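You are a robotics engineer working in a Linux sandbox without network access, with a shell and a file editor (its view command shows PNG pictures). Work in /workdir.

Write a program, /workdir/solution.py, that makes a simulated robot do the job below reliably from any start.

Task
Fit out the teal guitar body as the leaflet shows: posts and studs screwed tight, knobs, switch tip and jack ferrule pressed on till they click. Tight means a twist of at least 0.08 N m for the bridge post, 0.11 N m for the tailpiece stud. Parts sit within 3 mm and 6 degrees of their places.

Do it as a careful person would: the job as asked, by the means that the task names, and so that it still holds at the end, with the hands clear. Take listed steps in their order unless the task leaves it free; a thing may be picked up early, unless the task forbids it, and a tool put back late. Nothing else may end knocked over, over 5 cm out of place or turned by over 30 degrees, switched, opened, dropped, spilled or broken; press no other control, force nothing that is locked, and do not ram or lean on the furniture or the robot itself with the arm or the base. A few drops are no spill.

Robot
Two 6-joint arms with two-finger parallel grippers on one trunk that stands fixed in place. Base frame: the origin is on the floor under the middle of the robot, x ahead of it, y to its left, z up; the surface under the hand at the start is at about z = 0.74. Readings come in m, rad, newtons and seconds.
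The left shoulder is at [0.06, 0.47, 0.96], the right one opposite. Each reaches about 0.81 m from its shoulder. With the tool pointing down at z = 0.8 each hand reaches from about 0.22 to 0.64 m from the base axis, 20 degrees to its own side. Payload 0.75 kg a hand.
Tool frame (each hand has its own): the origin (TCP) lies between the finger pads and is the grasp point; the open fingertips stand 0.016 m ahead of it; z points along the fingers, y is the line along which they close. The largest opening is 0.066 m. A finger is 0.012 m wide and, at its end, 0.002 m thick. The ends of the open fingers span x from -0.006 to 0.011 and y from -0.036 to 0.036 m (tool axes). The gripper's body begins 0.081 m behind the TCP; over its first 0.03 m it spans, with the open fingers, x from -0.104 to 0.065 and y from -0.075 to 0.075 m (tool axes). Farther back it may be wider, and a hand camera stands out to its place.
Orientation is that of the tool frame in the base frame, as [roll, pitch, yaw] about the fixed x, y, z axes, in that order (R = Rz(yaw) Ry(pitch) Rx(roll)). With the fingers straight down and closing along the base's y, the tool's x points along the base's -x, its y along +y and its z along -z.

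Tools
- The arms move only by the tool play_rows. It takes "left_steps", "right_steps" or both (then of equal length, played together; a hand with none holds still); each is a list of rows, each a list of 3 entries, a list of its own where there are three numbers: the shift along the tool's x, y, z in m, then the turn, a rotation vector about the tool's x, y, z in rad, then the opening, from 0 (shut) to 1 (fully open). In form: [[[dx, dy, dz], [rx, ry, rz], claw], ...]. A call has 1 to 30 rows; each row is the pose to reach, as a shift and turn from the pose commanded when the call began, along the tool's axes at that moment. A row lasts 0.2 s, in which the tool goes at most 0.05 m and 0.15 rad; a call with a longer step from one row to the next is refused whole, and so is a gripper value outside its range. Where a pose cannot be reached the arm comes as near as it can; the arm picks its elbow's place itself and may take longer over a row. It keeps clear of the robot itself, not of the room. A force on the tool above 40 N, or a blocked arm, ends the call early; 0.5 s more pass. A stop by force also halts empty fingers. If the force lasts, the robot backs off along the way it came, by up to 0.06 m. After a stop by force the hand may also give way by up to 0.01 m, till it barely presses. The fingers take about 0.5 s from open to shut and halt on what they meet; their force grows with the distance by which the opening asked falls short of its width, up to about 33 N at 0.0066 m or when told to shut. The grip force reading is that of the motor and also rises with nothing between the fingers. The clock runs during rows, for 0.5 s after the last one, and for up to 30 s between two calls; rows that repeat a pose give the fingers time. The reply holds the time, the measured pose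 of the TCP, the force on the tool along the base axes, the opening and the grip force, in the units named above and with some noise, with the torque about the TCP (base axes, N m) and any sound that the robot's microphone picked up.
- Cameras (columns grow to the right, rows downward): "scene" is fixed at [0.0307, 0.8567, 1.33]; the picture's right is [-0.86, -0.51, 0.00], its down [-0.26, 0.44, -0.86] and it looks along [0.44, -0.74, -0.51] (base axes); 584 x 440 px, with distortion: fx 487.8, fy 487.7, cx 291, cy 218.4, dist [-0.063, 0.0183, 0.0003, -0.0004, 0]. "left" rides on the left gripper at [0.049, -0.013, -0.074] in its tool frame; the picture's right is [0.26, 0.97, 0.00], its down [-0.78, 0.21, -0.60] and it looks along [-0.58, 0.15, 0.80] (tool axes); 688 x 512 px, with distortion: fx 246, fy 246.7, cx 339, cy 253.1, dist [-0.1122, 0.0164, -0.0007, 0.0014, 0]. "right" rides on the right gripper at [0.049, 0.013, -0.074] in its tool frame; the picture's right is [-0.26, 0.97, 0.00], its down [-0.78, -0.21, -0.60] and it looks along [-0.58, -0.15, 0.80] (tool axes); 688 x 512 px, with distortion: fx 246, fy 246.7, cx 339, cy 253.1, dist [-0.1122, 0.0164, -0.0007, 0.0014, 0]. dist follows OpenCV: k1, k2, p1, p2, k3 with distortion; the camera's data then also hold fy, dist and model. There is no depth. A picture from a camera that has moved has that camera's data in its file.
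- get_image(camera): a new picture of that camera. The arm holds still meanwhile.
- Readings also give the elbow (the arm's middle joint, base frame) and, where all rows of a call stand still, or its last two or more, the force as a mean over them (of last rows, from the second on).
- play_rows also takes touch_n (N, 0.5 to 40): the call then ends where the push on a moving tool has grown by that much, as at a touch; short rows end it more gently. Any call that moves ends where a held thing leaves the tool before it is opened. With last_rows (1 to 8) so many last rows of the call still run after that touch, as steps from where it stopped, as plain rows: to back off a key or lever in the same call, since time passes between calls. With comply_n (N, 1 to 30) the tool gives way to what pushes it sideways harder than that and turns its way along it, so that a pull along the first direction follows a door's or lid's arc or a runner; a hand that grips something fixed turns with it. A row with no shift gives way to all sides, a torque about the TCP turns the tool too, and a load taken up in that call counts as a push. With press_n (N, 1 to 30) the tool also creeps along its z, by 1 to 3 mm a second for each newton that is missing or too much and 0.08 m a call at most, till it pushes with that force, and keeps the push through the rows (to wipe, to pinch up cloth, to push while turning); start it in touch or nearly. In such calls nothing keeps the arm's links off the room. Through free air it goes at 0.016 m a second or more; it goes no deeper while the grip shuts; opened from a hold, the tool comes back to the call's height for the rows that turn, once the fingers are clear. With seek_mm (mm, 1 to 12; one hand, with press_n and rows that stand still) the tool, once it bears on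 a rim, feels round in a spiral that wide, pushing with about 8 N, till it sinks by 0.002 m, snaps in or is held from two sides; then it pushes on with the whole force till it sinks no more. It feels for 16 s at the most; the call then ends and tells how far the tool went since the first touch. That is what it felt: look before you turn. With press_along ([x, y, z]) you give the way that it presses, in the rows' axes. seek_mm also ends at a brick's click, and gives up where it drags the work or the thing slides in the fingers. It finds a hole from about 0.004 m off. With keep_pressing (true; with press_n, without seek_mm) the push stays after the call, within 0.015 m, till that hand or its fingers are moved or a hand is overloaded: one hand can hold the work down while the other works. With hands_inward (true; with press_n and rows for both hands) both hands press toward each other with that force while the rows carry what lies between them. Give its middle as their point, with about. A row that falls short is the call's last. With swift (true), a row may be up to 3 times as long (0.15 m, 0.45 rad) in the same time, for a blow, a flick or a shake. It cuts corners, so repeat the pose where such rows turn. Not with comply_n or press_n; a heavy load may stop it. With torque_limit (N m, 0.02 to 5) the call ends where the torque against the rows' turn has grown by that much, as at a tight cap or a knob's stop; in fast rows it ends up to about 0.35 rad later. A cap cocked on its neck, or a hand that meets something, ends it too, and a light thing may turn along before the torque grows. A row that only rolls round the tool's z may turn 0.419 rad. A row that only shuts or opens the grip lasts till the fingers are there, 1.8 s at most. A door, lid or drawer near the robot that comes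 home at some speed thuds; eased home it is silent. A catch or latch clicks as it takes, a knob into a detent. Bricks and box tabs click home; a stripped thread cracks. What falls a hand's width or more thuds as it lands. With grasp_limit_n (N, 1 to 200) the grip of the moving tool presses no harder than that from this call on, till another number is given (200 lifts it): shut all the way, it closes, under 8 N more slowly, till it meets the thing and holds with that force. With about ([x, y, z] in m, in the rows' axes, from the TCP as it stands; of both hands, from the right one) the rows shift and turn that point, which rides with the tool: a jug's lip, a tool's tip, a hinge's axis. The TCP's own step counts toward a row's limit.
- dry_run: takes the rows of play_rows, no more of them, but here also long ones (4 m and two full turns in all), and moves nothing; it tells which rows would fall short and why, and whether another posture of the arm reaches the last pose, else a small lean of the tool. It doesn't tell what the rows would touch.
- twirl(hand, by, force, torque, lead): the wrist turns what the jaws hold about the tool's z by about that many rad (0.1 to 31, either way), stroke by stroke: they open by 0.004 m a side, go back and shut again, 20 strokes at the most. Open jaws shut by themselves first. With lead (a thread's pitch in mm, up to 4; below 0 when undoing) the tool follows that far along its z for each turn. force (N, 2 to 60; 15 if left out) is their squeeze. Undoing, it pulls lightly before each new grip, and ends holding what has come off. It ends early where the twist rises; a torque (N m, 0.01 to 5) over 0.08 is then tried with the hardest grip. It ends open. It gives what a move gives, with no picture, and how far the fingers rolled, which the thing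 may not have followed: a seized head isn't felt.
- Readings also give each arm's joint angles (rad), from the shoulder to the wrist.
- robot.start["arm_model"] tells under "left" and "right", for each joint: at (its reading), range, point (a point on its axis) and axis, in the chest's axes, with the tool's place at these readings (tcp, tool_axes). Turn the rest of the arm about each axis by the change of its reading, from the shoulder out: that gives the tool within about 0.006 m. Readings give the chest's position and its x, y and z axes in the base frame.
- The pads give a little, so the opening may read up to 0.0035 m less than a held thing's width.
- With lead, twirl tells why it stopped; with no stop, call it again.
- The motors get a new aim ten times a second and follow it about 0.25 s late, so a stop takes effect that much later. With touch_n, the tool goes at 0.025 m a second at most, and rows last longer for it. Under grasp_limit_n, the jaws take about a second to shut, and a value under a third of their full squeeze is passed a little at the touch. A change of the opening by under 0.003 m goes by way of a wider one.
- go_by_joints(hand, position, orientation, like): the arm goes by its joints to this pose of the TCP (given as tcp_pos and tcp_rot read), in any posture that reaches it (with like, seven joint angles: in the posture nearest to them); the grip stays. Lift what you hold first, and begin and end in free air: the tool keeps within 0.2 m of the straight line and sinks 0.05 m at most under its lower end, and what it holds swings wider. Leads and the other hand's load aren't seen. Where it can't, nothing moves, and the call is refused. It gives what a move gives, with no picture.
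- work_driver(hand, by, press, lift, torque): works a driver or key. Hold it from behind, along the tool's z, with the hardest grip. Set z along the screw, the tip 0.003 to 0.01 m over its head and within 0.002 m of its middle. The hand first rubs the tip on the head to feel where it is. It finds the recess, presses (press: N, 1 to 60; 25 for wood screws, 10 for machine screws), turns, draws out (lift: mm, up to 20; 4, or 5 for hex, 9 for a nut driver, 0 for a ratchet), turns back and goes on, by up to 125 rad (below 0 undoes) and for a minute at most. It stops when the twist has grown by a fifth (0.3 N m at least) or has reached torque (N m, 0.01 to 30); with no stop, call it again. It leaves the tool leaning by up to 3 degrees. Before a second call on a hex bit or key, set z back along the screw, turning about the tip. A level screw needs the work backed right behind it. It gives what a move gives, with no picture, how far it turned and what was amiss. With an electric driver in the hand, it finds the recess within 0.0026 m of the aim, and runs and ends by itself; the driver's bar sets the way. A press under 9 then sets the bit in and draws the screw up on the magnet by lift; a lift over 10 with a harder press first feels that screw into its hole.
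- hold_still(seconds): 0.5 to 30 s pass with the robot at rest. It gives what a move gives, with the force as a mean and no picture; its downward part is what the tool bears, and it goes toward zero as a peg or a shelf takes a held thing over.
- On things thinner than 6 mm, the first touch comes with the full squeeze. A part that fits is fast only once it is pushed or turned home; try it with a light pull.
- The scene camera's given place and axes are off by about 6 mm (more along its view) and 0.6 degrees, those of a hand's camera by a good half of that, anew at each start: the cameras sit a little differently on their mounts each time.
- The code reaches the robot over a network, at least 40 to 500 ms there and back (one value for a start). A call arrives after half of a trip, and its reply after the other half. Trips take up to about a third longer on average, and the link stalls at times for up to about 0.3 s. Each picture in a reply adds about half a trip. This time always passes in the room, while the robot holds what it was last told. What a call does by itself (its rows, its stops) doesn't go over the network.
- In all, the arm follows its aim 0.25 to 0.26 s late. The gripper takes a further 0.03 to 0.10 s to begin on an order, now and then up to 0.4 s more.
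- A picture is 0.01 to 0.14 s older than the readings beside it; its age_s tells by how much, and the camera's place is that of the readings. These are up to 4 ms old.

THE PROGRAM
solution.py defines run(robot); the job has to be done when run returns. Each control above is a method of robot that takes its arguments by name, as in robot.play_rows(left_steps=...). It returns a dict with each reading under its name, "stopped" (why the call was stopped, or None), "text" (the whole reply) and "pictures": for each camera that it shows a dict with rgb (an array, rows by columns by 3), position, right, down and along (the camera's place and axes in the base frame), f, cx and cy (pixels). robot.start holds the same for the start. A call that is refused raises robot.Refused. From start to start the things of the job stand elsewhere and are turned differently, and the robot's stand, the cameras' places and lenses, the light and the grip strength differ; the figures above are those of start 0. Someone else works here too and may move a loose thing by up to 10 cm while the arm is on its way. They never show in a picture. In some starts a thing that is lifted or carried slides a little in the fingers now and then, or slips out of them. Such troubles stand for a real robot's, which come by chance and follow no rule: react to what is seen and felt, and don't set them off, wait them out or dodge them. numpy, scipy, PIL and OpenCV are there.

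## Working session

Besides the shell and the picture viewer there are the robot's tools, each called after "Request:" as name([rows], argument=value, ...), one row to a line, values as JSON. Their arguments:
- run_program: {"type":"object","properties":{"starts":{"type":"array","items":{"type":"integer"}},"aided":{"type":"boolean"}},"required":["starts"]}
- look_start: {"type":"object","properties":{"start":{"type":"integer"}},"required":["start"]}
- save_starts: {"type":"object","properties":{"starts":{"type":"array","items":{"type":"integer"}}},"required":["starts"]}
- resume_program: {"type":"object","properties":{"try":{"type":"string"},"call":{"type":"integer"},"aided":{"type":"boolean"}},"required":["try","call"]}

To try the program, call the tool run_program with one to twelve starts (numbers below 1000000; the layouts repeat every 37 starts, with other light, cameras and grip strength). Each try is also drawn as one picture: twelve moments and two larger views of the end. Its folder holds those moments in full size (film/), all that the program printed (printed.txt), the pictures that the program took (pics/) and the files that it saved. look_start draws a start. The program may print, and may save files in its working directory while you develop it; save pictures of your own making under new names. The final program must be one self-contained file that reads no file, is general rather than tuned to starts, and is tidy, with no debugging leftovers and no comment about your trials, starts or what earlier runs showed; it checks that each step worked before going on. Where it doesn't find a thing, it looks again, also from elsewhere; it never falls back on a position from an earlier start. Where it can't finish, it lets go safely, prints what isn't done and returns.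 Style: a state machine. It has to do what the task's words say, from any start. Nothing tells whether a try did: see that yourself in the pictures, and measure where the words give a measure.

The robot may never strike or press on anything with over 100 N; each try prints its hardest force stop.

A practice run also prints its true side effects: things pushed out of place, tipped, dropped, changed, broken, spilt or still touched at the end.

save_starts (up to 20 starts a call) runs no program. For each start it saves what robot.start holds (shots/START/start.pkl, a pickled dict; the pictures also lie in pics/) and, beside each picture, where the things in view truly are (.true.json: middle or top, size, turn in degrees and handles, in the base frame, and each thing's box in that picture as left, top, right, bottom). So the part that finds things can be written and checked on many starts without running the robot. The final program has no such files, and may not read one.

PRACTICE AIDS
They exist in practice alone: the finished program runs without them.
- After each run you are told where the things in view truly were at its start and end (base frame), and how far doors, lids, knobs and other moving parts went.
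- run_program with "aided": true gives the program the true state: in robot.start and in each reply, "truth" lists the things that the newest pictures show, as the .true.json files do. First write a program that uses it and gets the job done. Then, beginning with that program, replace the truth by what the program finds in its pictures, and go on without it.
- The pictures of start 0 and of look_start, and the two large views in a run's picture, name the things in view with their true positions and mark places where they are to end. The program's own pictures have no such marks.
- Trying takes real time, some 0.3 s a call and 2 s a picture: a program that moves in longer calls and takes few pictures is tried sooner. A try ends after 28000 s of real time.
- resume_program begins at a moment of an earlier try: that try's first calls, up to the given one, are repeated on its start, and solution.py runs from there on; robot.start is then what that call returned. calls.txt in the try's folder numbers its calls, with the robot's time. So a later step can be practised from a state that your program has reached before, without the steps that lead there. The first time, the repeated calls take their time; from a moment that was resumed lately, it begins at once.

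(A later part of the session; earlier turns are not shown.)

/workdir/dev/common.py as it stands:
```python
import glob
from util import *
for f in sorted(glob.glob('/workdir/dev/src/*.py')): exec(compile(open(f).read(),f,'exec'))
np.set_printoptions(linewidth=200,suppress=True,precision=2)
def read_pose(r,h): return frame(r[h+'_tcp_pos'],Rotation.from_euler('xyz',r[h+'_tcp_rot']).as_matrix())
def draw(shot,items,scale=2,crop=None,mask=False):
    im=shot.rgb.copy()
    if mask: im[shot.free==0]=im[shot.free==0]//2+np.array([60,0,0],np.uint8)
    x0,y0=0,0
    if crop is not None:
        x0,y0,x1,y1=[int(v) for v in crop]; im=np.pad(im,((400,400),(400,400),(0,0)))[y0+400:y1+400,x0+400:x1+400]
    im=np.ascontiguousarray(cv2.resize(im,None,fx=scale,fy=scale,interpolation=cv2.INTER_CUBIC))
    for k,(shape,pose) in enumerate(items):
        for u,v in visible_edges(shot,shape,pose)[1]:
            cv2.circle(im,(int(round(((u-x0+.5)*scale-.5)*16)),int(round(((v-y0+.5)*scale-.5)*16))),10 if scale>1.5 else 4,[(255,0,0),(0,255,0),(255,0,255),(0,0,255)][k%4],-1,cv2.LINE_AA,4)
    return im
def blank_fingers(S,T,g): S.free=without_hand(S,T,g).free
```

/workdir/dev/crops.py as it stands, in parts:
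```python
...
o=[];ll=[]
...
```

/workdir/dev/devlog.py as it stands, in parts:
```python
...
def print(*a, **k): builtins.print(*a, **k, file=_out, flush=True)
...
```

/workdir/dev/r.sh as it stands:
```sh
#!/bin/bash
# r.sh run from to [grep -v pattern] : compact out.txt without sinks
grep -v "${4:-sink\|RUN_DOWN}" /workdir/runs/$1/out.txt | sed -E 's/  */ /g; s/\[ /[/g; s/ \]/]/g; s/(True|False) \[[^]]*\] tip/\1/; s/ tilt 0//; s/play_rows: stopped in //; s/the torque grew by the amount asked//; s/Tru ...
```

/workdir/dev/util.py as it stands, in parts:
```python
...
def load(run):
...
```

```bash
cd /workdir/dev; python3 s.py 021 | cut -c1-900
```

```text
== 021_start0
survey body [466.4 74.8 785. -90.3]
0 #46 R0f D L8> I V77,80,
1 #79 R20>f @@ S#92 SC:e9/0.63t1=t0 L0> I V76,77,
0 #141 R! 25.6 T!0.12 T!0.10 V83,83,
1 #197 R! 25.5 T!0.41 T!0.08 V83,84,
2 #248 R0f @@ S#262 SC:e18/0.64t14=t27 L12>> I V63,67,
3 #323 R0f D L0> I V61,75,
4 #360 R0fff D L0>> I V61,63,
3 #409 R! 38.2 T!0.15 T!0.14 V81,85,
4 #457 R! 38.1 T!0.05 T!0.04 V84,86,
5 #515 R0f D L0> I V66,67,
6 #551 R20(f03) S#555 SC:e19/0.63t0=t0 R20> I V68,68,
7 #605 R16> I(stir4) V82,82,
8 #627 R20> I V84,84,
9 #644 R12> I V78,78,
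10 #661 L8> I(stir4)> I V74,74,
11 #689 L0> Ip* V77,81,
12 #711 L0ff D R12~> I V90,90,
13 #756 L0ff D R8> I*p V63,75,57,64,
14 #801 L0> Ip* V81,81,
15 #821 L40> I*(stir5)p V79,80,
16 #842 L0> I*p V93,94,
17 #859 L8> @@ S#871 SC:e14/0.78t0=t0 L4> I*p V94,95, W | calls 920 pics 131 sim 1547 wall 1357 cpu 219 mem 293 left []
== 021_start10
survey body [465.7 73.7 785. -90.5]
0 #46 R0f @@ S#56 SC:e7/0.53t126=t127 R88(c30.0)t43 D S#103 SC:e8/0.57t126=t127 R120(c34.1)t75t73 D S#150 SC:e5/0.46t92=t90 R80(c26.6)t35 D S#195 SC:e7/0.51t60=t59 R48(c14.0)f3 D L8> I V82,83,
1 #264 R20> I V76,77,
0 #283 R! 25.7 T!0.32 T!0.30 V91,91,
1 #339 R! 25.2 T!0.38 T!0.36 V82,86,
2 #377 R0f D L0> I V76,78,
3 #412 R0ff D L0> I V74,76,
4 #450 R0(f22) S#454 SC:e11/0.69t87=t90 R72(c68.4)~ S#494 SC:e11/0.69t87=t90 R72(c68.9)~ S#533 SC:e10/0.66t87=t90 R96(c71.9)~ S#572 SC:e11/0.71t88=t90 R96(c71.3)~ S#611 SC:e11/0.71t87=t90 R112(c38.5)t67 D S#659 SC:no S#689 SC:e11/0.69t87=t90 R80(c26.0)t35 D S#733 SC:e10/0.66t87=t90 R80(c25.9)t35 D S#778 SC:e12/0.72t86=t90 R80(c25.8)t35 D S#823 SC:e11/0.70t87=t90 R80(c25.8)t36 D S#867 SC:e11/0.69t86=t90 R80(c25.8)t35 D S#914 SC:e11/0.71t86=t90 R80(c25.7)t35 D S#960 SC:e11/0.69t87=t90 R80(c25.9)t35 D S#1005 SC:e10/0.68t86=t90 R80(c25.8)t36 D S#1049 SC:e10/0.67t87=t90 R80(c25.8)t35 D S#1094 SC:e11/0.71t87=t90 R80(c25.8)t35 D S#1142 SC:e11/0.70t86=t90 R80(c25.8) | The tailpiece stud could not be brought to its place. W | calls 1174 pics 221 sim 2124 wall 1683 cpu 449 mem 289 left [3, 4, 5, 6, 7, 8, 9, 10, 11, 12, 13, 14, 15, 16, 17]
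== 021_start11
survey body [459. 125.1 785. -90.1]
0 #46 R0f D L0> I V83,84,
1 #89 R0f D L0> @@ S#117 SC:e10/0.66t51=t51 L24> I V94,95,
0 #168 R! 25.2 T!0.45 T!0.02 V89,89,
1 #219 R! 26.0 T!0.39 T!0.02 V85,85,
2 #259 R12f D L0> I V79,79,
3 #293 R0f D L0> I V82,84,
4 #329 R0f D L0> I V66,68,
3 #365 R! 38.5 T!0.09 T0.57! 39.2 T!0.09 V89,90,
4 #432 R! 38.9 T!0.07 T0.57! 39.6 T!0.10 V89,91,
5 #490 R0f D L4> I V74,75,
6 #526 R4f D L4> I V74,74,
7 #568 R12> I V65,70,
8 #589 R0t D L0> I V85,85,
9 #626 R12> I V83,83,
10 #646 L4> I V80,81,
11 #666 L0>> I*p V84,86,
12 #687 L0f D R20>> I V86,86,
13 #724 L4f D R16>(cal1.7) I*p V74,89,
14 #768 L20> @@ S#784 SC:e18/0.82t0=t0 L20> Ip* V88,88,
15 #833 L0> Ip* V82,83,
16 #852 L4> I*p V91,91,
17 #869 L0> I*p V97,97, W | calls 889 pics 116 sim 1688 wall 1327 cpu 154 mem 285 left []
== 021_start5
survey body [465.4 124.3 785. -90.4]
0 #46 R0f D L0> I V75,75,
1 #80 R4f D L0> I V85,85,
0 #119 R! 25.0 T!0.14 T!0.11 V84,83,
1 #166 R! 25.2 T!0.27 T!0.25 V84,84,
2 #206 R4f D L4> I V83,82,
3 #241 R0f D L0> I V52,84,36,82,31,82, L8> I(stir5) V86,86,
4 #312 R0f D L0> I V73,72,
3 #350 R! 38.2 T!0.21 T!0.22 V89,90,
4 #413 R! 38.5 T!0.15 T!0.03 V90,91,
5 #461 R0f D L4> @@ S#492 SC:e28/0.77t0=t0 L0> I V75,78,
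6 #539 R40> I V73,74,73,73,
7 #569 R12> @@ S#578 SC:e16/0.65t2=t0 R12>> I V75,82,
8 #630 R0t D L0> I V85,85,
9 #667 R12> @@ S#680 SC:e33/0.82t0=t0 R12> I V79,79,
10 #729 L4> I V79,79,
11 #749 L0> Ip* V87,87,
12 #768 L0f D R20~>> I(stir4)> I(stir4)> I(stir4)> I(stir4)f D R16> I V90,90,
13 #878 L4f D R16> I*p V78,92,
14 #916 L0> I*p V89,89,
15 #936 L0> Ip* V89,89,
16 #954 L0> @@ S#963 SC:e18/0.89t0=t0 L0> I*p V94,94,
17 #1011 L4> Ip* V92,92, W | calls 1031 pics 142 sim 1760 wall 1535 cpu 232 mem 290 left []
== 021_start7
survey -post body [458. 75. 785. -90.5]
0 #46 R0(f06) S#48 SC:e10/0.68t0=t0 R0f D L4>>> I V79,80,
1 #120 S#120 SC:no S#152 S#169 SC:e7/0.53t59=t59 R28> I V70,71,
0 #216 R! 26.5 T!0.33 T!0.37 V92,92,
1 #288 R! 25.6 T!0.13 T!0.14 V86,86,
2 #320 R4f @@ S#332 SC:no SC:no SC:no SC {#399 right hand out of reach, approached as far as the arm can: row 18 (row 18: the arm would meet}:no S#401 SC:e21/0.68t0=t0 R0f D L0> I V84,85,
3 #469 R4f D L0> I V72,79,
4 #505 R0f @@ S#517 SC:e11/0.76t0=t0 S#547 SC:e12/0.52t12=t0 L0 I V79,79,
4 #595 L24> I V78,78,
3 #622 R! 38.9 T!0.09 T!0.09 V87,89,
4 #669 R! 39.0 T!0.18 T!0.20 V86,87,
5 #712 R0f D L0> I V75,77,
6 #752 R20>>(cal2.0) I V69,69,
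7 #779 R0> I(stir6)>> I(stir5) V72,73,
8 #813 R20> I V88,88,
9 #830 R32 S#832 SC:e24/0.65t0=t0 R32t D R0> I V79,79,
10 #905 L4> {#919 row 15 (left hand): the arm was blocked;M}(cal47.1)> I(stir4)> I(stir4)> I V80,80,
11 #950 L0>> I*p V90,90,
12 #969 L0f D R4> I V91,91,
13 #1011 L0f D R0> I*p V59,67,
14 #1050 L4> I*p V84,84,
15 #1069 L32> I*p V84,85,
16 #1086 L0> I*p V95,95,
17 #1105 L0> I*p V96,96, W | calls 1124 pics 176 sim 2429 wall 1948 cpu 377 mem 292 left []
== 021_start9
survey body [423.9 82.5 785. -89.5]
0 #46 R28> I V80,80,
1 #63 R16> I V82,83,
0 #79 R! 25.2 T!0.33 T!0.31 V90,91,
1 #122 R! 25.7 T!0.02 T!0.05 V86,87,
2 #163 R16f D L0> I V82,82,
3 #203 R0f D L0> I V76,80,
4 #242 R28> I(stir6) V78,81,
3 #266 R! 38.9 T!0.16 T!0.19 V90,91,
4 #333 R! 39.0 T!0.15 T!0.17 V87,89,
5 #381 R0f @@ S#392 SC:e29/0.78t3=t0 L16> I V81,82,
6 #442 R24> I V83,83,
7 #465 R0> I V73,74,
8 #483 R16> I V81,81,
9 #501 R0> I V82,82,
10 #518 L0> I V77,78,
11 #538 L4> I*p V93,93,
12 #556 L0f D R8~>> I V90,90,
13 #601 L0~f D R4> I*p V61,76,57,75,57,73, R12> {#665 heard: pop} Ip V22,46,93,(cal2.8)29,54,31,52, R8(c16.5)~f {F40#702} S#703(cal14.1) SC:e11/0.87t87 R88(c24.0)t43 D S#749 SC:e9/0.77t88 R48~> I*p V63,66,
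14 #803 L4> I*p V85,85,
15 #824 L0> @@ S#835 SC:e17/0.86t0=t0 L0> I*p V85,85,
16 #883 L0> @@ S#893 SC:e16/0.83t0=t0 L0> I*p V96,96,
17 #942 L4> I*p V92,93, W | calls 962 pics 138 sim 1837 wall 1492 cpu 200 mem 293 left []
```

```bash
cd /workdir/dev && bash r.sh 021_start7 1 3000 XXX | sed -n '/^STEP 10/,/^STEP 11/p' | head -64; python3 v.py 021_start7 907,913,922,930 0.9 2
```

```text
STEP 10 pickguard #905 t2014
 PLAN #905 t2014
 plan left cost 0.4 gcost 0.0 lean 4 seats 1 [-10.4 4. -0.3] places 84 width 39
 APPROACH #907 t2022
 travel#908 [0.2 -0.6 0.5] gap 63.0
 fit#909 0.80 [0.7 0.1 -1.2 -0.6 0.4 -0.2]
 TAKE #909 t2026
 sink[9.] [0.4 -0.9 10.7 0.2] F [0 0 2]
 sink[4.] [-0.9 0.6 2.7 0.] F [-6 1 2]
 sink[0.2] [1.9 0.5 2.2 0.1] F [1 1 2]
 sink[0.2] [1.5 -0.4 0.7 -0.4] F [0 0 3]
 sink[0.2] [-0.7 -0.1 -1.6 0.1] F [-5 0 1]
 sink[0.2] [-1.5 -0.1 -1.6 0.1] F [-5 1 1]
 sink[0.2] [-1.4 0.7 -1.8 -0.1] F [0 1 1]
 sink[0.2] [-1.2 0.7 -1.9 -0.1] F [1 -1 2]
 settled#917 
 gap 38.2 33.4
 CARRY #918 t2039
 dest 1 [383.7 -28.1 784.9] lean 4 cost 21.9 stretch 0.580
 !#919 row 15 (left hand): the arm was blocked;M
 travel#920 [-99.7 -190.6 -17.2] gap 38.2
 fit#921 0.12 [-2. -5.6 0.3 -0.1 0.1 1.1]
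 cal#921 [-34.1 47.1 0.5]
 fit#921 0.72 [-0.1 0.7 -2. 11.1 0.8 1.]
 inspect  [1.4 0.2 2.1 -0.6 11.3 -1.]
 dest 1 [383.7 -28.1 784.9] lean 15 cost 34.1 stretch 0.548
 travel#922 [-0. 1.3 -2.9] gap 38.2
 fit#923 0.74 [-0. 0. -0. -0. -0.1 -0.]
 inspect  [-0.1 0. 0. -0. 0. -0.]
 INSERT #923 t2052
 sink[10.9] [0.1 -1.4 13.4 -0.1] F [1 -1 3]
 sink[7.9] [-0.5 -0.5 8. -0.] F [-3 4 2]
 stir[5.9 3.2 1.1 1.] [0.7 -0.5 3.2 0.1] F [6 -9 8]
 stir[3.2 -0.3 1.1 2.5] [0.7 -0.6 3.2 0.1] F [0 0 10]
 stir[3.2 -0.3 2. 3.5] [0.8 -0.8 3.4 -0.1] F [-7 9 9]
 stir[3.4 -0.3 2.9 4.5] [1. -0.9 3.3 -0.1] F [7 -9 12]
 CARRY #930 t2069
 dest 1 [383.7 -28.1 784.9] lean 15 cost 34.1 stretch 0.548
 travel#931 [-0.1 0.5 -1.7] gap 38.2
 fit#932 0.75 [-0. 0. -0. -0. -0. -0.]
 inspect  [0. 0. 0. -0. 0. 0.]
 INSERT #932 t2072
 sink[10.9] [-0.4 0.7 10.5 -0.2] F [2 -4 1]
 sink[7.9] [-0.8 1.1 6.6 -0.1] F [-7 9 2]
 stir[5.9 3.2 1.1 1.] [0.6 -1. 3.6 0.2] F [3 -3 6]
 stir[3.6 -0.3 1.1 2.5] [1.1 -1.3 3.4 -0.1] F [-7 9 10]
 stir[3.4 -0.3 2. 3.5] [1. -1.3 3.4 -0.1] F [-2 4 11]
 stir[3.4 -0.3 2.9 4.5] [0.9 -1.2 3.4 -0.] F [-8 10 10]
 CARRY #939 t2089
 dest 1 [383.7 -28.1 784.9] lean 15 cost 34.1 stretch 0.548
 travel#940 [-0.8 -0.5 -1.5] gap 38.2
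 fit#941 0.74 [-0. 0. -0. -0. 0. -0.]
 inspect  [0. -0. -0. 0. -0.1 0.]
 INSERT #941 t2092
 sink[10.9] [0.2 1.7 10. 0.2] F [-4 6 1]
 sink[7.9] [-0.1 0.1 8.3 -0.2] F [-2 2 2]
 stir[5.9 3.2 1.1 1.] [0.3 -0.9 3.6 0.1] F [3 -4 5]
 stir[3.6 -0.3 1.1 2.5] [0.7 -1.3 3.5 -0.] F [-2 4 11]
 VERIFY #948 t2105
 fit#950 0.80 [0.8 -0.9 -1.5 -0.5 0.7 -0.1]
 fit#950 0.80 [0.8 -0.9 -1.5 -0.4 1.1 -0.1]
STEP 11 jack ferrule #950 t2107
```

View /tmp/a.png

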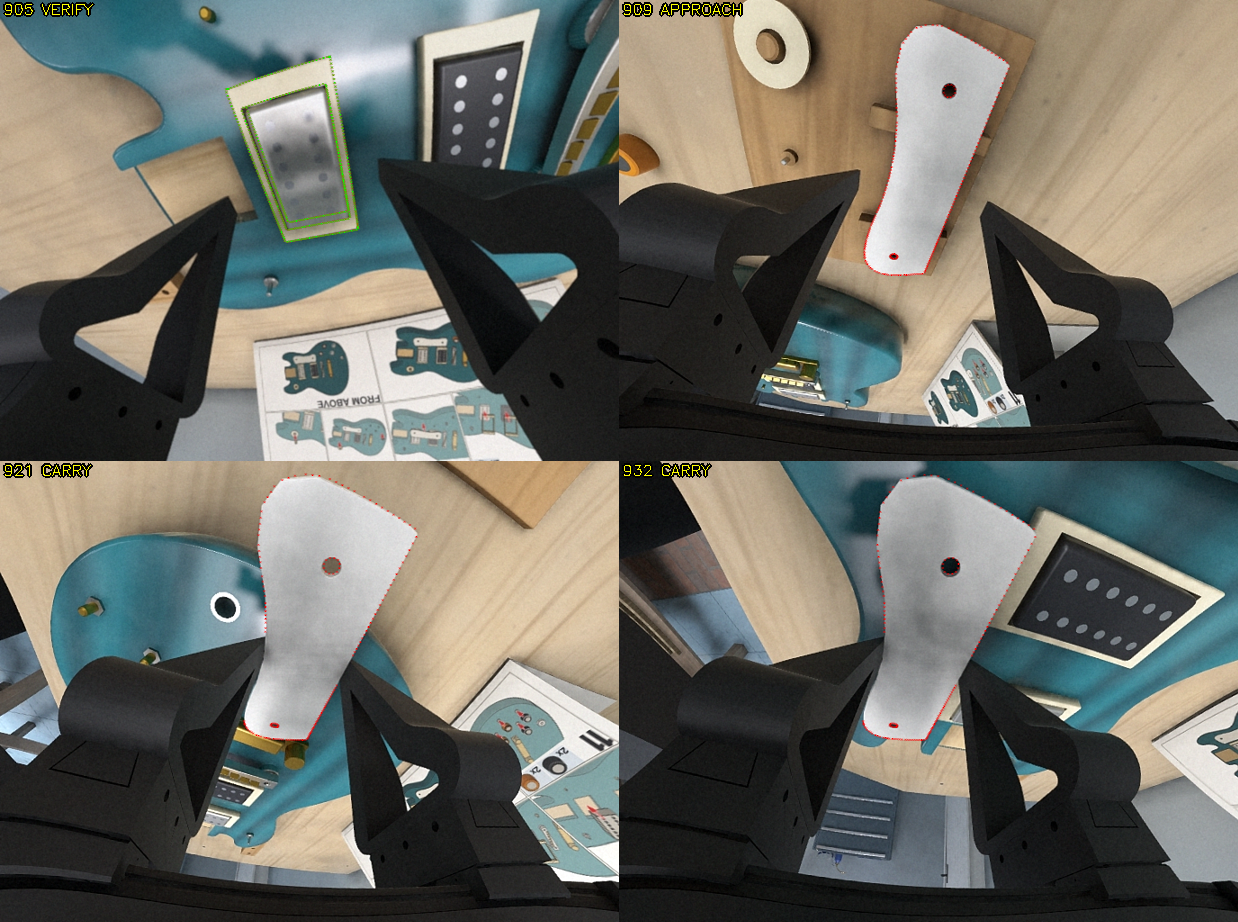

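```bash
cd /workdir/dev && for r in 021_start0 021_start9 021_start11; do bash r.sh $r 1 3000 XXX | sed -n '/^STEP 13/,/^STEP 14/p' | sed -n '/INSERT/,$p' | head -17; done; cat crops.py; cat > q.py <<'E'
import pickle,glob
for d in sorted(glob.glob('/workdir/runs/021*')+glob.glob('/workdir/runs/017*')):
    L=pickle.load(open(d+'/log.pkl','rb')); o=[]
    for l in L:
        for t in l['reply'].get('truth') or []:
            if t['name']=='switch tip' and t['centre'][2]>.797 and l['tag']!='CARRY': o.append((l['n'],t['centre'][2],t['tilt'],t['foot_top_z']))
    print(d[-10:],o[:1],o[-1:])
E
python3 q.py
```

```text
 INSERT #787 t1356
 sink[19.5] [-0.6 -0.5 15.8 0.2] F [8 6 1]
 sink[16.5] [-0.6 -0.5 15.7 0.2] F [-1 -2 2]
 stir[14.5 11.8 1.1 1.] [-0.3 -0.3 13.4 -0.3] F [-13 -10 2]
 stir[12.3 11.8 1.9 2.] [-0. -0.1 10. -0.3] F [-12 -9 2]
 !#792 play_rows: heard: snap
 stir[10. 5.4 1.1 2.5] [0.1 0.1 9. -0.3] F [-7 -7 7]
 PRESS #792 t1364
 VERIFY #795 t1368
 cal#797 [-0.1 0.3 -0.4]
 fit#797 0.63 [0.1 0.2 2.2 0.1 0.7 -0.1]
 fit#797 0.75 [-1.1 -0.4 5.2 -1.8 3.1 0.]
 cal#801 [-0.2 0.3 0.]
 fit#801 0.57 [0.3 0. 1.6 -1.8 -0. -0.9]
 fit#801 0.64 [-0.1 -0.1 2.6 -2.7 4.9 0.1]
STEP 14 black knob #801 t1373
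 INSERT #637 t1312
 sink[19.5] [1. -0.5 21.3 -0.1] F [2 1 2]
 sink[16.5] [0.3 -1. 17.7 -0.2] F [-1 0 2]
 stir[14.5 11.8 1.1 1.] [-0.8 -0.4 12.4 0.1] F [0 0 8]
 stir[12.3 11.8 1.9 2.] [-0.5 -0.2 11.9 0.3] F [-12 -9 7]
 !#642 play_rows: heard: snap
 stir[11.9 6.9 1.1 2.5] [0.1 0.2 8.7 -0.1] F [2 0 8]
 PRESS #642 t1322
 VERIFY #645 t1327
 cal#647 [0.1 -0.3 0.3]
 fit#647 0.61 [0.3 -0. 0.7 -1.7 -0.2 -0.9]
 fit#647 0.76 [-1.3 -0.8 4.6 -3.7 3.9 0.]
 cal#651 [0. 0.6 0.5]
 fit#651 0.57 [0.3 0.5 0.3 0. 0. 0.]
 fit#651 0.75 [-0.5 -0.2 2.7 -4.4 4.5 0.]
 cal#655 [0.2 0.1 -0.]
 fit#655 0.57 [0.2 0.2 1.1 -0.9 0.2 0.]
 INSERT #759 t1483
 sink[19.5] [1.7 0.4 22.6 -0.2] F [1 1 2]
 sink[16.5] [0.3 -1.2 16.2 0.] F [-5 -4 0]
 stir[14.5 11.8 1.1 1.] [-0. 0.4 12.1 0.] F [4 2 6]
 !#763 play_rows: heard: snap
 stir[12.1 7.1 1.1 2.5] [-0.9 -0. 5.9 0.1] F [-4 -4 2]
 PRESS #763 t1490
 VERIFY #766 t1494
 cal#768 [0.7 0.4 0.2]
 fit#768 0.74 [-0.3 -0.2 1.1 -0.2 0.4 -0.]
 fit#768 0.89 [-1.4 -0.8 2.7 -1.6 2.9 0.]
STEP 14 black knob #768 t1495
# crops.py kind tags runs... : crops round fitted poses
import sys
from v import *
kind=sys.argv[1]; tags=sys.argv[2].split(','); ims=[];lab=[];pl=[]
for run in sys.argv[3:]:
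    L,out=shots_of(run)
    for n,(l,p,c) in out.items():
        N=[x for x in l['notes'] if x.get('kind')==kind]
        if not N or l['tag'] not in tags: continue
        S=shot_at(out,n); x=N[0]; k=KINDS[kind]; m=apply(x['pose'],k.middle); u,v=S.project(m); h=int(246*(max(k.radius,k.height/2)*1.5+.003)/norm(m-S.camera[:3,3]))
        for items,o in (([(k.shape,x['pose'])],ims),([],pl)): o.append(cv2.resize(draw(S,items,170/(2*h),(u-h,v-h,u+h,v+h)),(170,170)))
        lab.append('%s#%d %.2f'%(run.split('start')[1],n,x['support']))
o=[];ll=[]
for i in range(0,len(ims),8):
    pad=[np.zeros_like(ims[0])]*(8-len(ims[i:i+8])); o+=ims[i:i+8]+pad+pl[i:i+8]+pad; ll+=lab[i:i+8]+['']*(8+len(pad))
sheet(o[:48],cols=8,labels=ll)
017_start1 [] []
017_start3 [] []
017_start4 [] []
021_start0 [] []
21_start10 [] []
21_start11 [] []
021_start5 [] []
021_start7 [] []
021_start9 [] []
```

```bash
cd /workdir/dev && python3 crops.py 'switch tip' VERIFY,APPROACH,CARRY 021_start0 021_start9 021_start11; bash r.sh 021_start5 1 3000 XXX | sed -n '/^STEP 3/,/^STEP 4/p' | sed -n '/INSERT/,$p' | head -24 | grep -v cal;  bash r.sh 021_start5 1 3000 XXX | sed -n '/^STEP 12/,/^STEP 13/p' | sed -n '/plan right/,$p' | head -48 | grep -v cal
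```

```text
 INSERT #267 t493
 sink[9.6] [1.9 0.3 12.1 0.1] F [0 0 1]
 sink[6.6] [0.3 0.4 6. 0.1] F [-2 2 1]
 stir[4.6 1.9 1.1 1.] [-0.3 -0. -0.2 -0.] F [-4 2 2]
 stir[-0.2 -4.3 1.1 2.5] [-0.6 0.5 -2.6 0.2] F [-7 4 8]
 stir[-2.6 -4.3 1.1 2.5] [-0.3 0.2 -2.6 -0.1] F [0 0 9]
 VERIFY #275 t505
 fit#277 0.52 [-0.1 -0. -0.4 -0.3 -0.2 -0.]
 fit#277 0.84 [-1.6 0.5 2.7 0.2 16.8 -0.2]
 fit#281 0.36 [-0.1 -0.1 -0.2 -0.2 -0.3 0.]
 fit#281 0.82 [-1.7 0. 2.4 -1.1 17.3 -0.1]
 fit#285 0.31 [-0.5 0.1 1.5 0. -0.7 0.]
 fit#285 0.82 [-1.8 0.4 2.8 -0.4 17.4 -0.1]
 PLAN #285 t516
 plan left cost 0.4 gcost 0.0 lean 8 seats 1 [0.4 0. 20.7] places 18 width 17
 APPROACH #285 t516
 travel#286 [-1.2 1.1 -1.9] gap 41.3
 fit#287 0.78 [-0.4 0.3 0.6 0.7 0.8 -0.2]
 TAKE #287 t521
 travel#288 [-0.1 1.1 -2.7] gap 28.3
 plan right cost 2.1 gcost 0.0 lean 20 seats 1 [3.8 0. 0.4] places 18 width 33
 APPROACH #790 t1414
 travel#791 [0.8 -2.1 -2.9] gap 56.9
 fit#792 0.96 [0.1 0.6 -0.4 0. 0. -0.]
 TAKE #792 t1418
 sink[9.] [-0.4 0.4 11.2 0.2] F [1 0 3]
 sink[4.] [-0.4 -0.1 2.4 -0.] F [4 8 6]
 sink[0.2] [0.4 1. 2.5 -0.1] F [3 5 4]
 sink[0.2] [0.5 1.1 2.4 0.] F [5 10 8]
 sink[0.2] [0.5 1. 2.4 0.] F [-5 -7 6]
 sink[0.2] [0.4 0.9 2.4 -0.] F [-5 -11 5]
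 sink[0.2] [0.5 1.1 2.4 -0.] F [4 9 9]
 sink[0.2] [0.3 0.6 2.4 -0.2] F [-5 -8 6]
 sink[0.2] [0.2 0.4 2.4 -0.2] F [-5 -9 6]
 sink[0.2] [0.2 0.5 2.4 -0.2] F [-6 -9 6]
 sink[0.2] [0.3 0.5 2.4 -0.2] F [2 2 8]
 sink[0.2] [0.3 0.5 2.4 -0.2] F [1 4 8]
 settled#804 False
 gap 29.3 33.1
 CARRY #805 t1430
 dest 1 [547.5 -61.3 784.9] lean 20 cost 0.8 stretch 0.570
 travel#806 [-1.1 -0. -2.1] gap 29.3
 fit#807 0.84 [1.8 1.8 2.5 -2. -0.9 2.7]
 inspect  [-4.1 -0.1 -1.5 1. 0.8 -3.4]
 dest 1 [547.5 -61.3 784.9] lean 21 cost 19.2 stretch 0.564
 travel#808 [1. -0.7 1.9] gap 29.3
 fit#809 0.86 [0.3 0.2 -0.3 0.1 -0.2 0.1]
 inspect  [-0. 0. 0. 0. 0. -0.4]
 INSERT #809 t1436
 sink[8.9] [0.1 1.7 12.2 0.2] F [2 2 3]
 sink[5.9] [-0. -0.1 6.6 0.] F [-1 -1 2]
 stir[3.9 1.2 1.1 1.] [0.4 0.7 2.8 0.2] F [4 3 10]
 stir[1.7 1.2 1.9 2.] [0.4 0.6 2.8 0.1] F [-1 -1 8]
 stir[1.7 1.2 2.7 3.] [0.6 0.4 2.7 0.1] F [4 3 12]
 stir[1.7 1.2 3.5 3.] [0.5 0.4 2.7 0.1] F [-2 -1 11]
 CARRY #816 t1452
 dest 1 [547.5 -61.3 784.9] lean 21 cost 20.5 stretch 0.564
 travel#817 [0.9 -1. -2.2] gap 29.3
 fit#818 0.85 [0.3 0.2 -0.3 0.1 -0.2 0.1]
 inspect  [-0. 0. 0. 0. 0. -0.5]
 INSERT #818 t1455
 sink[8.9] [-0.3 1.1 11.7 0.3] F [2 0 3]
 sink[5.9] [0.9 0.4 8. 0.1] F [1 2 3]
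 stir[3.9 1.2 1.1 1.] [0.7 -0.4 2.8 -0.1] F [-7 -4 6]
```

View /tmp/a.png

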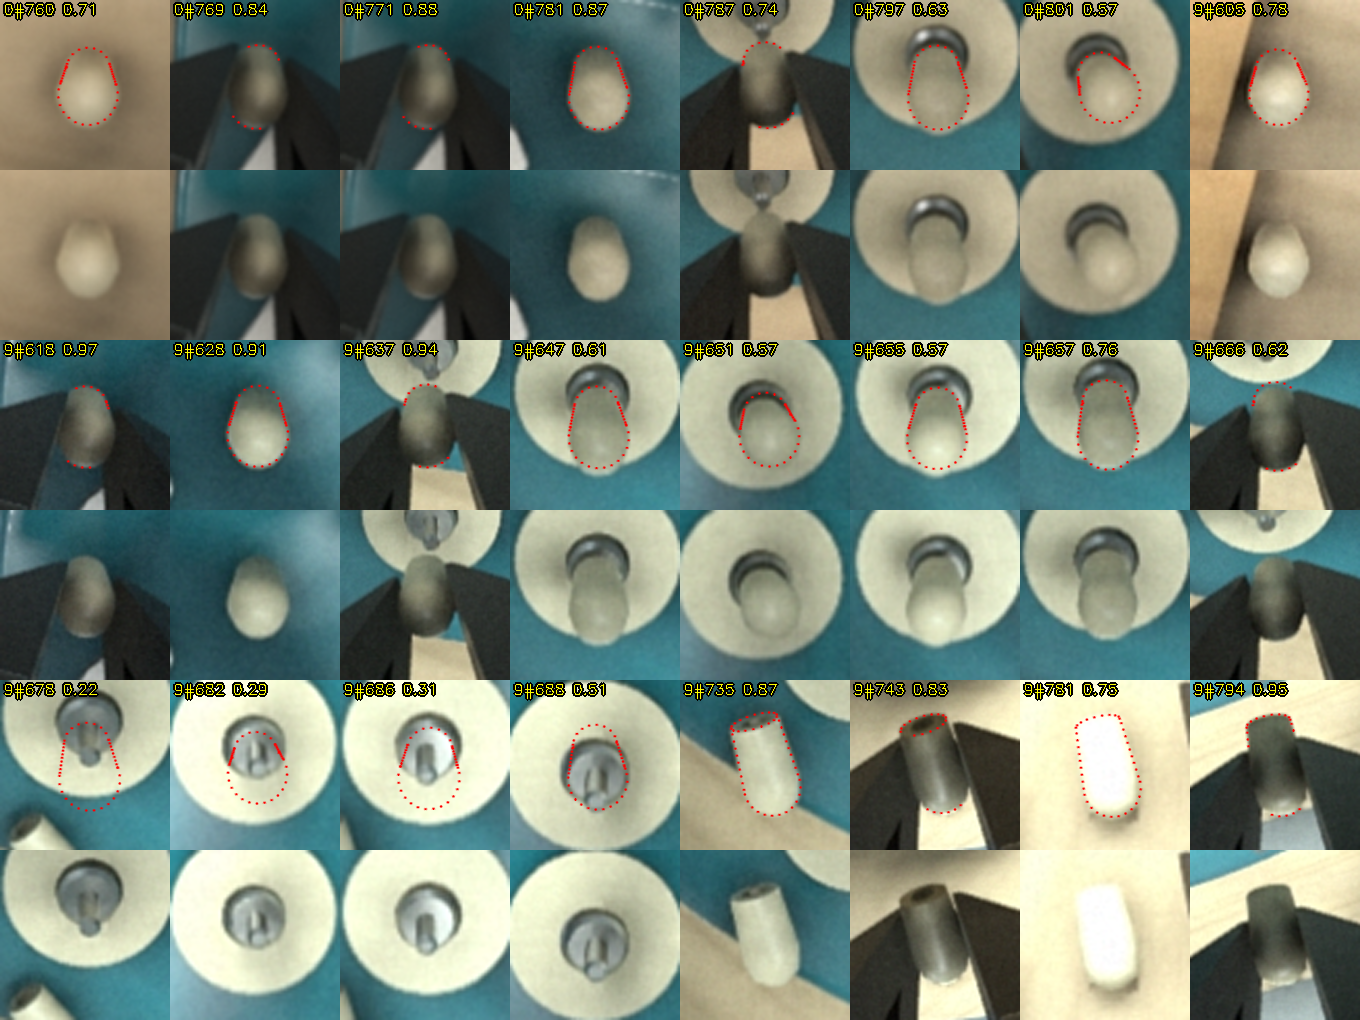

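```bash
cd /workdir/dev && python3 v.py 021_start10 487,525,564,642 2 4 80; bash r.sh 021_start7 1 3000 XXX | sed -n '/SEARCH #332/,/PLAN #4/p' | grep -v cal | head -20; grep -n "^   !#399" /workdir/runs/021_start7/out.txt; grep -m1 inject /workdir/runs/021_start7/out.txt
```

```text
 SEARCH #332 t780
 weigh#349 e9/0.72(233,-208,748)t13 e9/0.69(232,-187,742)t9 e9/0.70(240,-259,787)t10 
 SCRUTINISE #349 t802
 weigh#362 
 SCRUTINISE #362 t839
 weigh#375 
 SCRUTINISE #375 t860
 weigh#388 
 SCRUTINISE #388 t881
 !#399 play_rows: right hand out of reach, approached as far as the arm can: row 18 (row 18: the arm would meet the robot's body; short by 0.001 m and
 weigh#401 
 SEARCH #401 t906
 weigh#418 e7/0.50(232,-181,744)t172 e6/0.44(232,-259,749)t4 e7/0.48(232,-138,743)t172 
 weigh#418 e18/0.65(355,-234,771)t2 e15/0.59(353,-234,768)t168 e7/0.50(232,-181,744)t172 yaw -78 foot 765
 SCRUTINISE #418 t930
 weigh#431 e21/0.68(355,-234,772)t0 e13/0.51(354,-234,772)t40 e14/0.55(355,-234,767)t176 yaw -78 foot 765
 PLAN #431 t979
292:   !#399 play_rows: right hand out of reach, approached as far as the arm can: row 18 (row 18: the arm would meet the robot's body; short by 0.001 m and 0.192 rad)
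   inject [ 357.9 -233.7  818.6]
```

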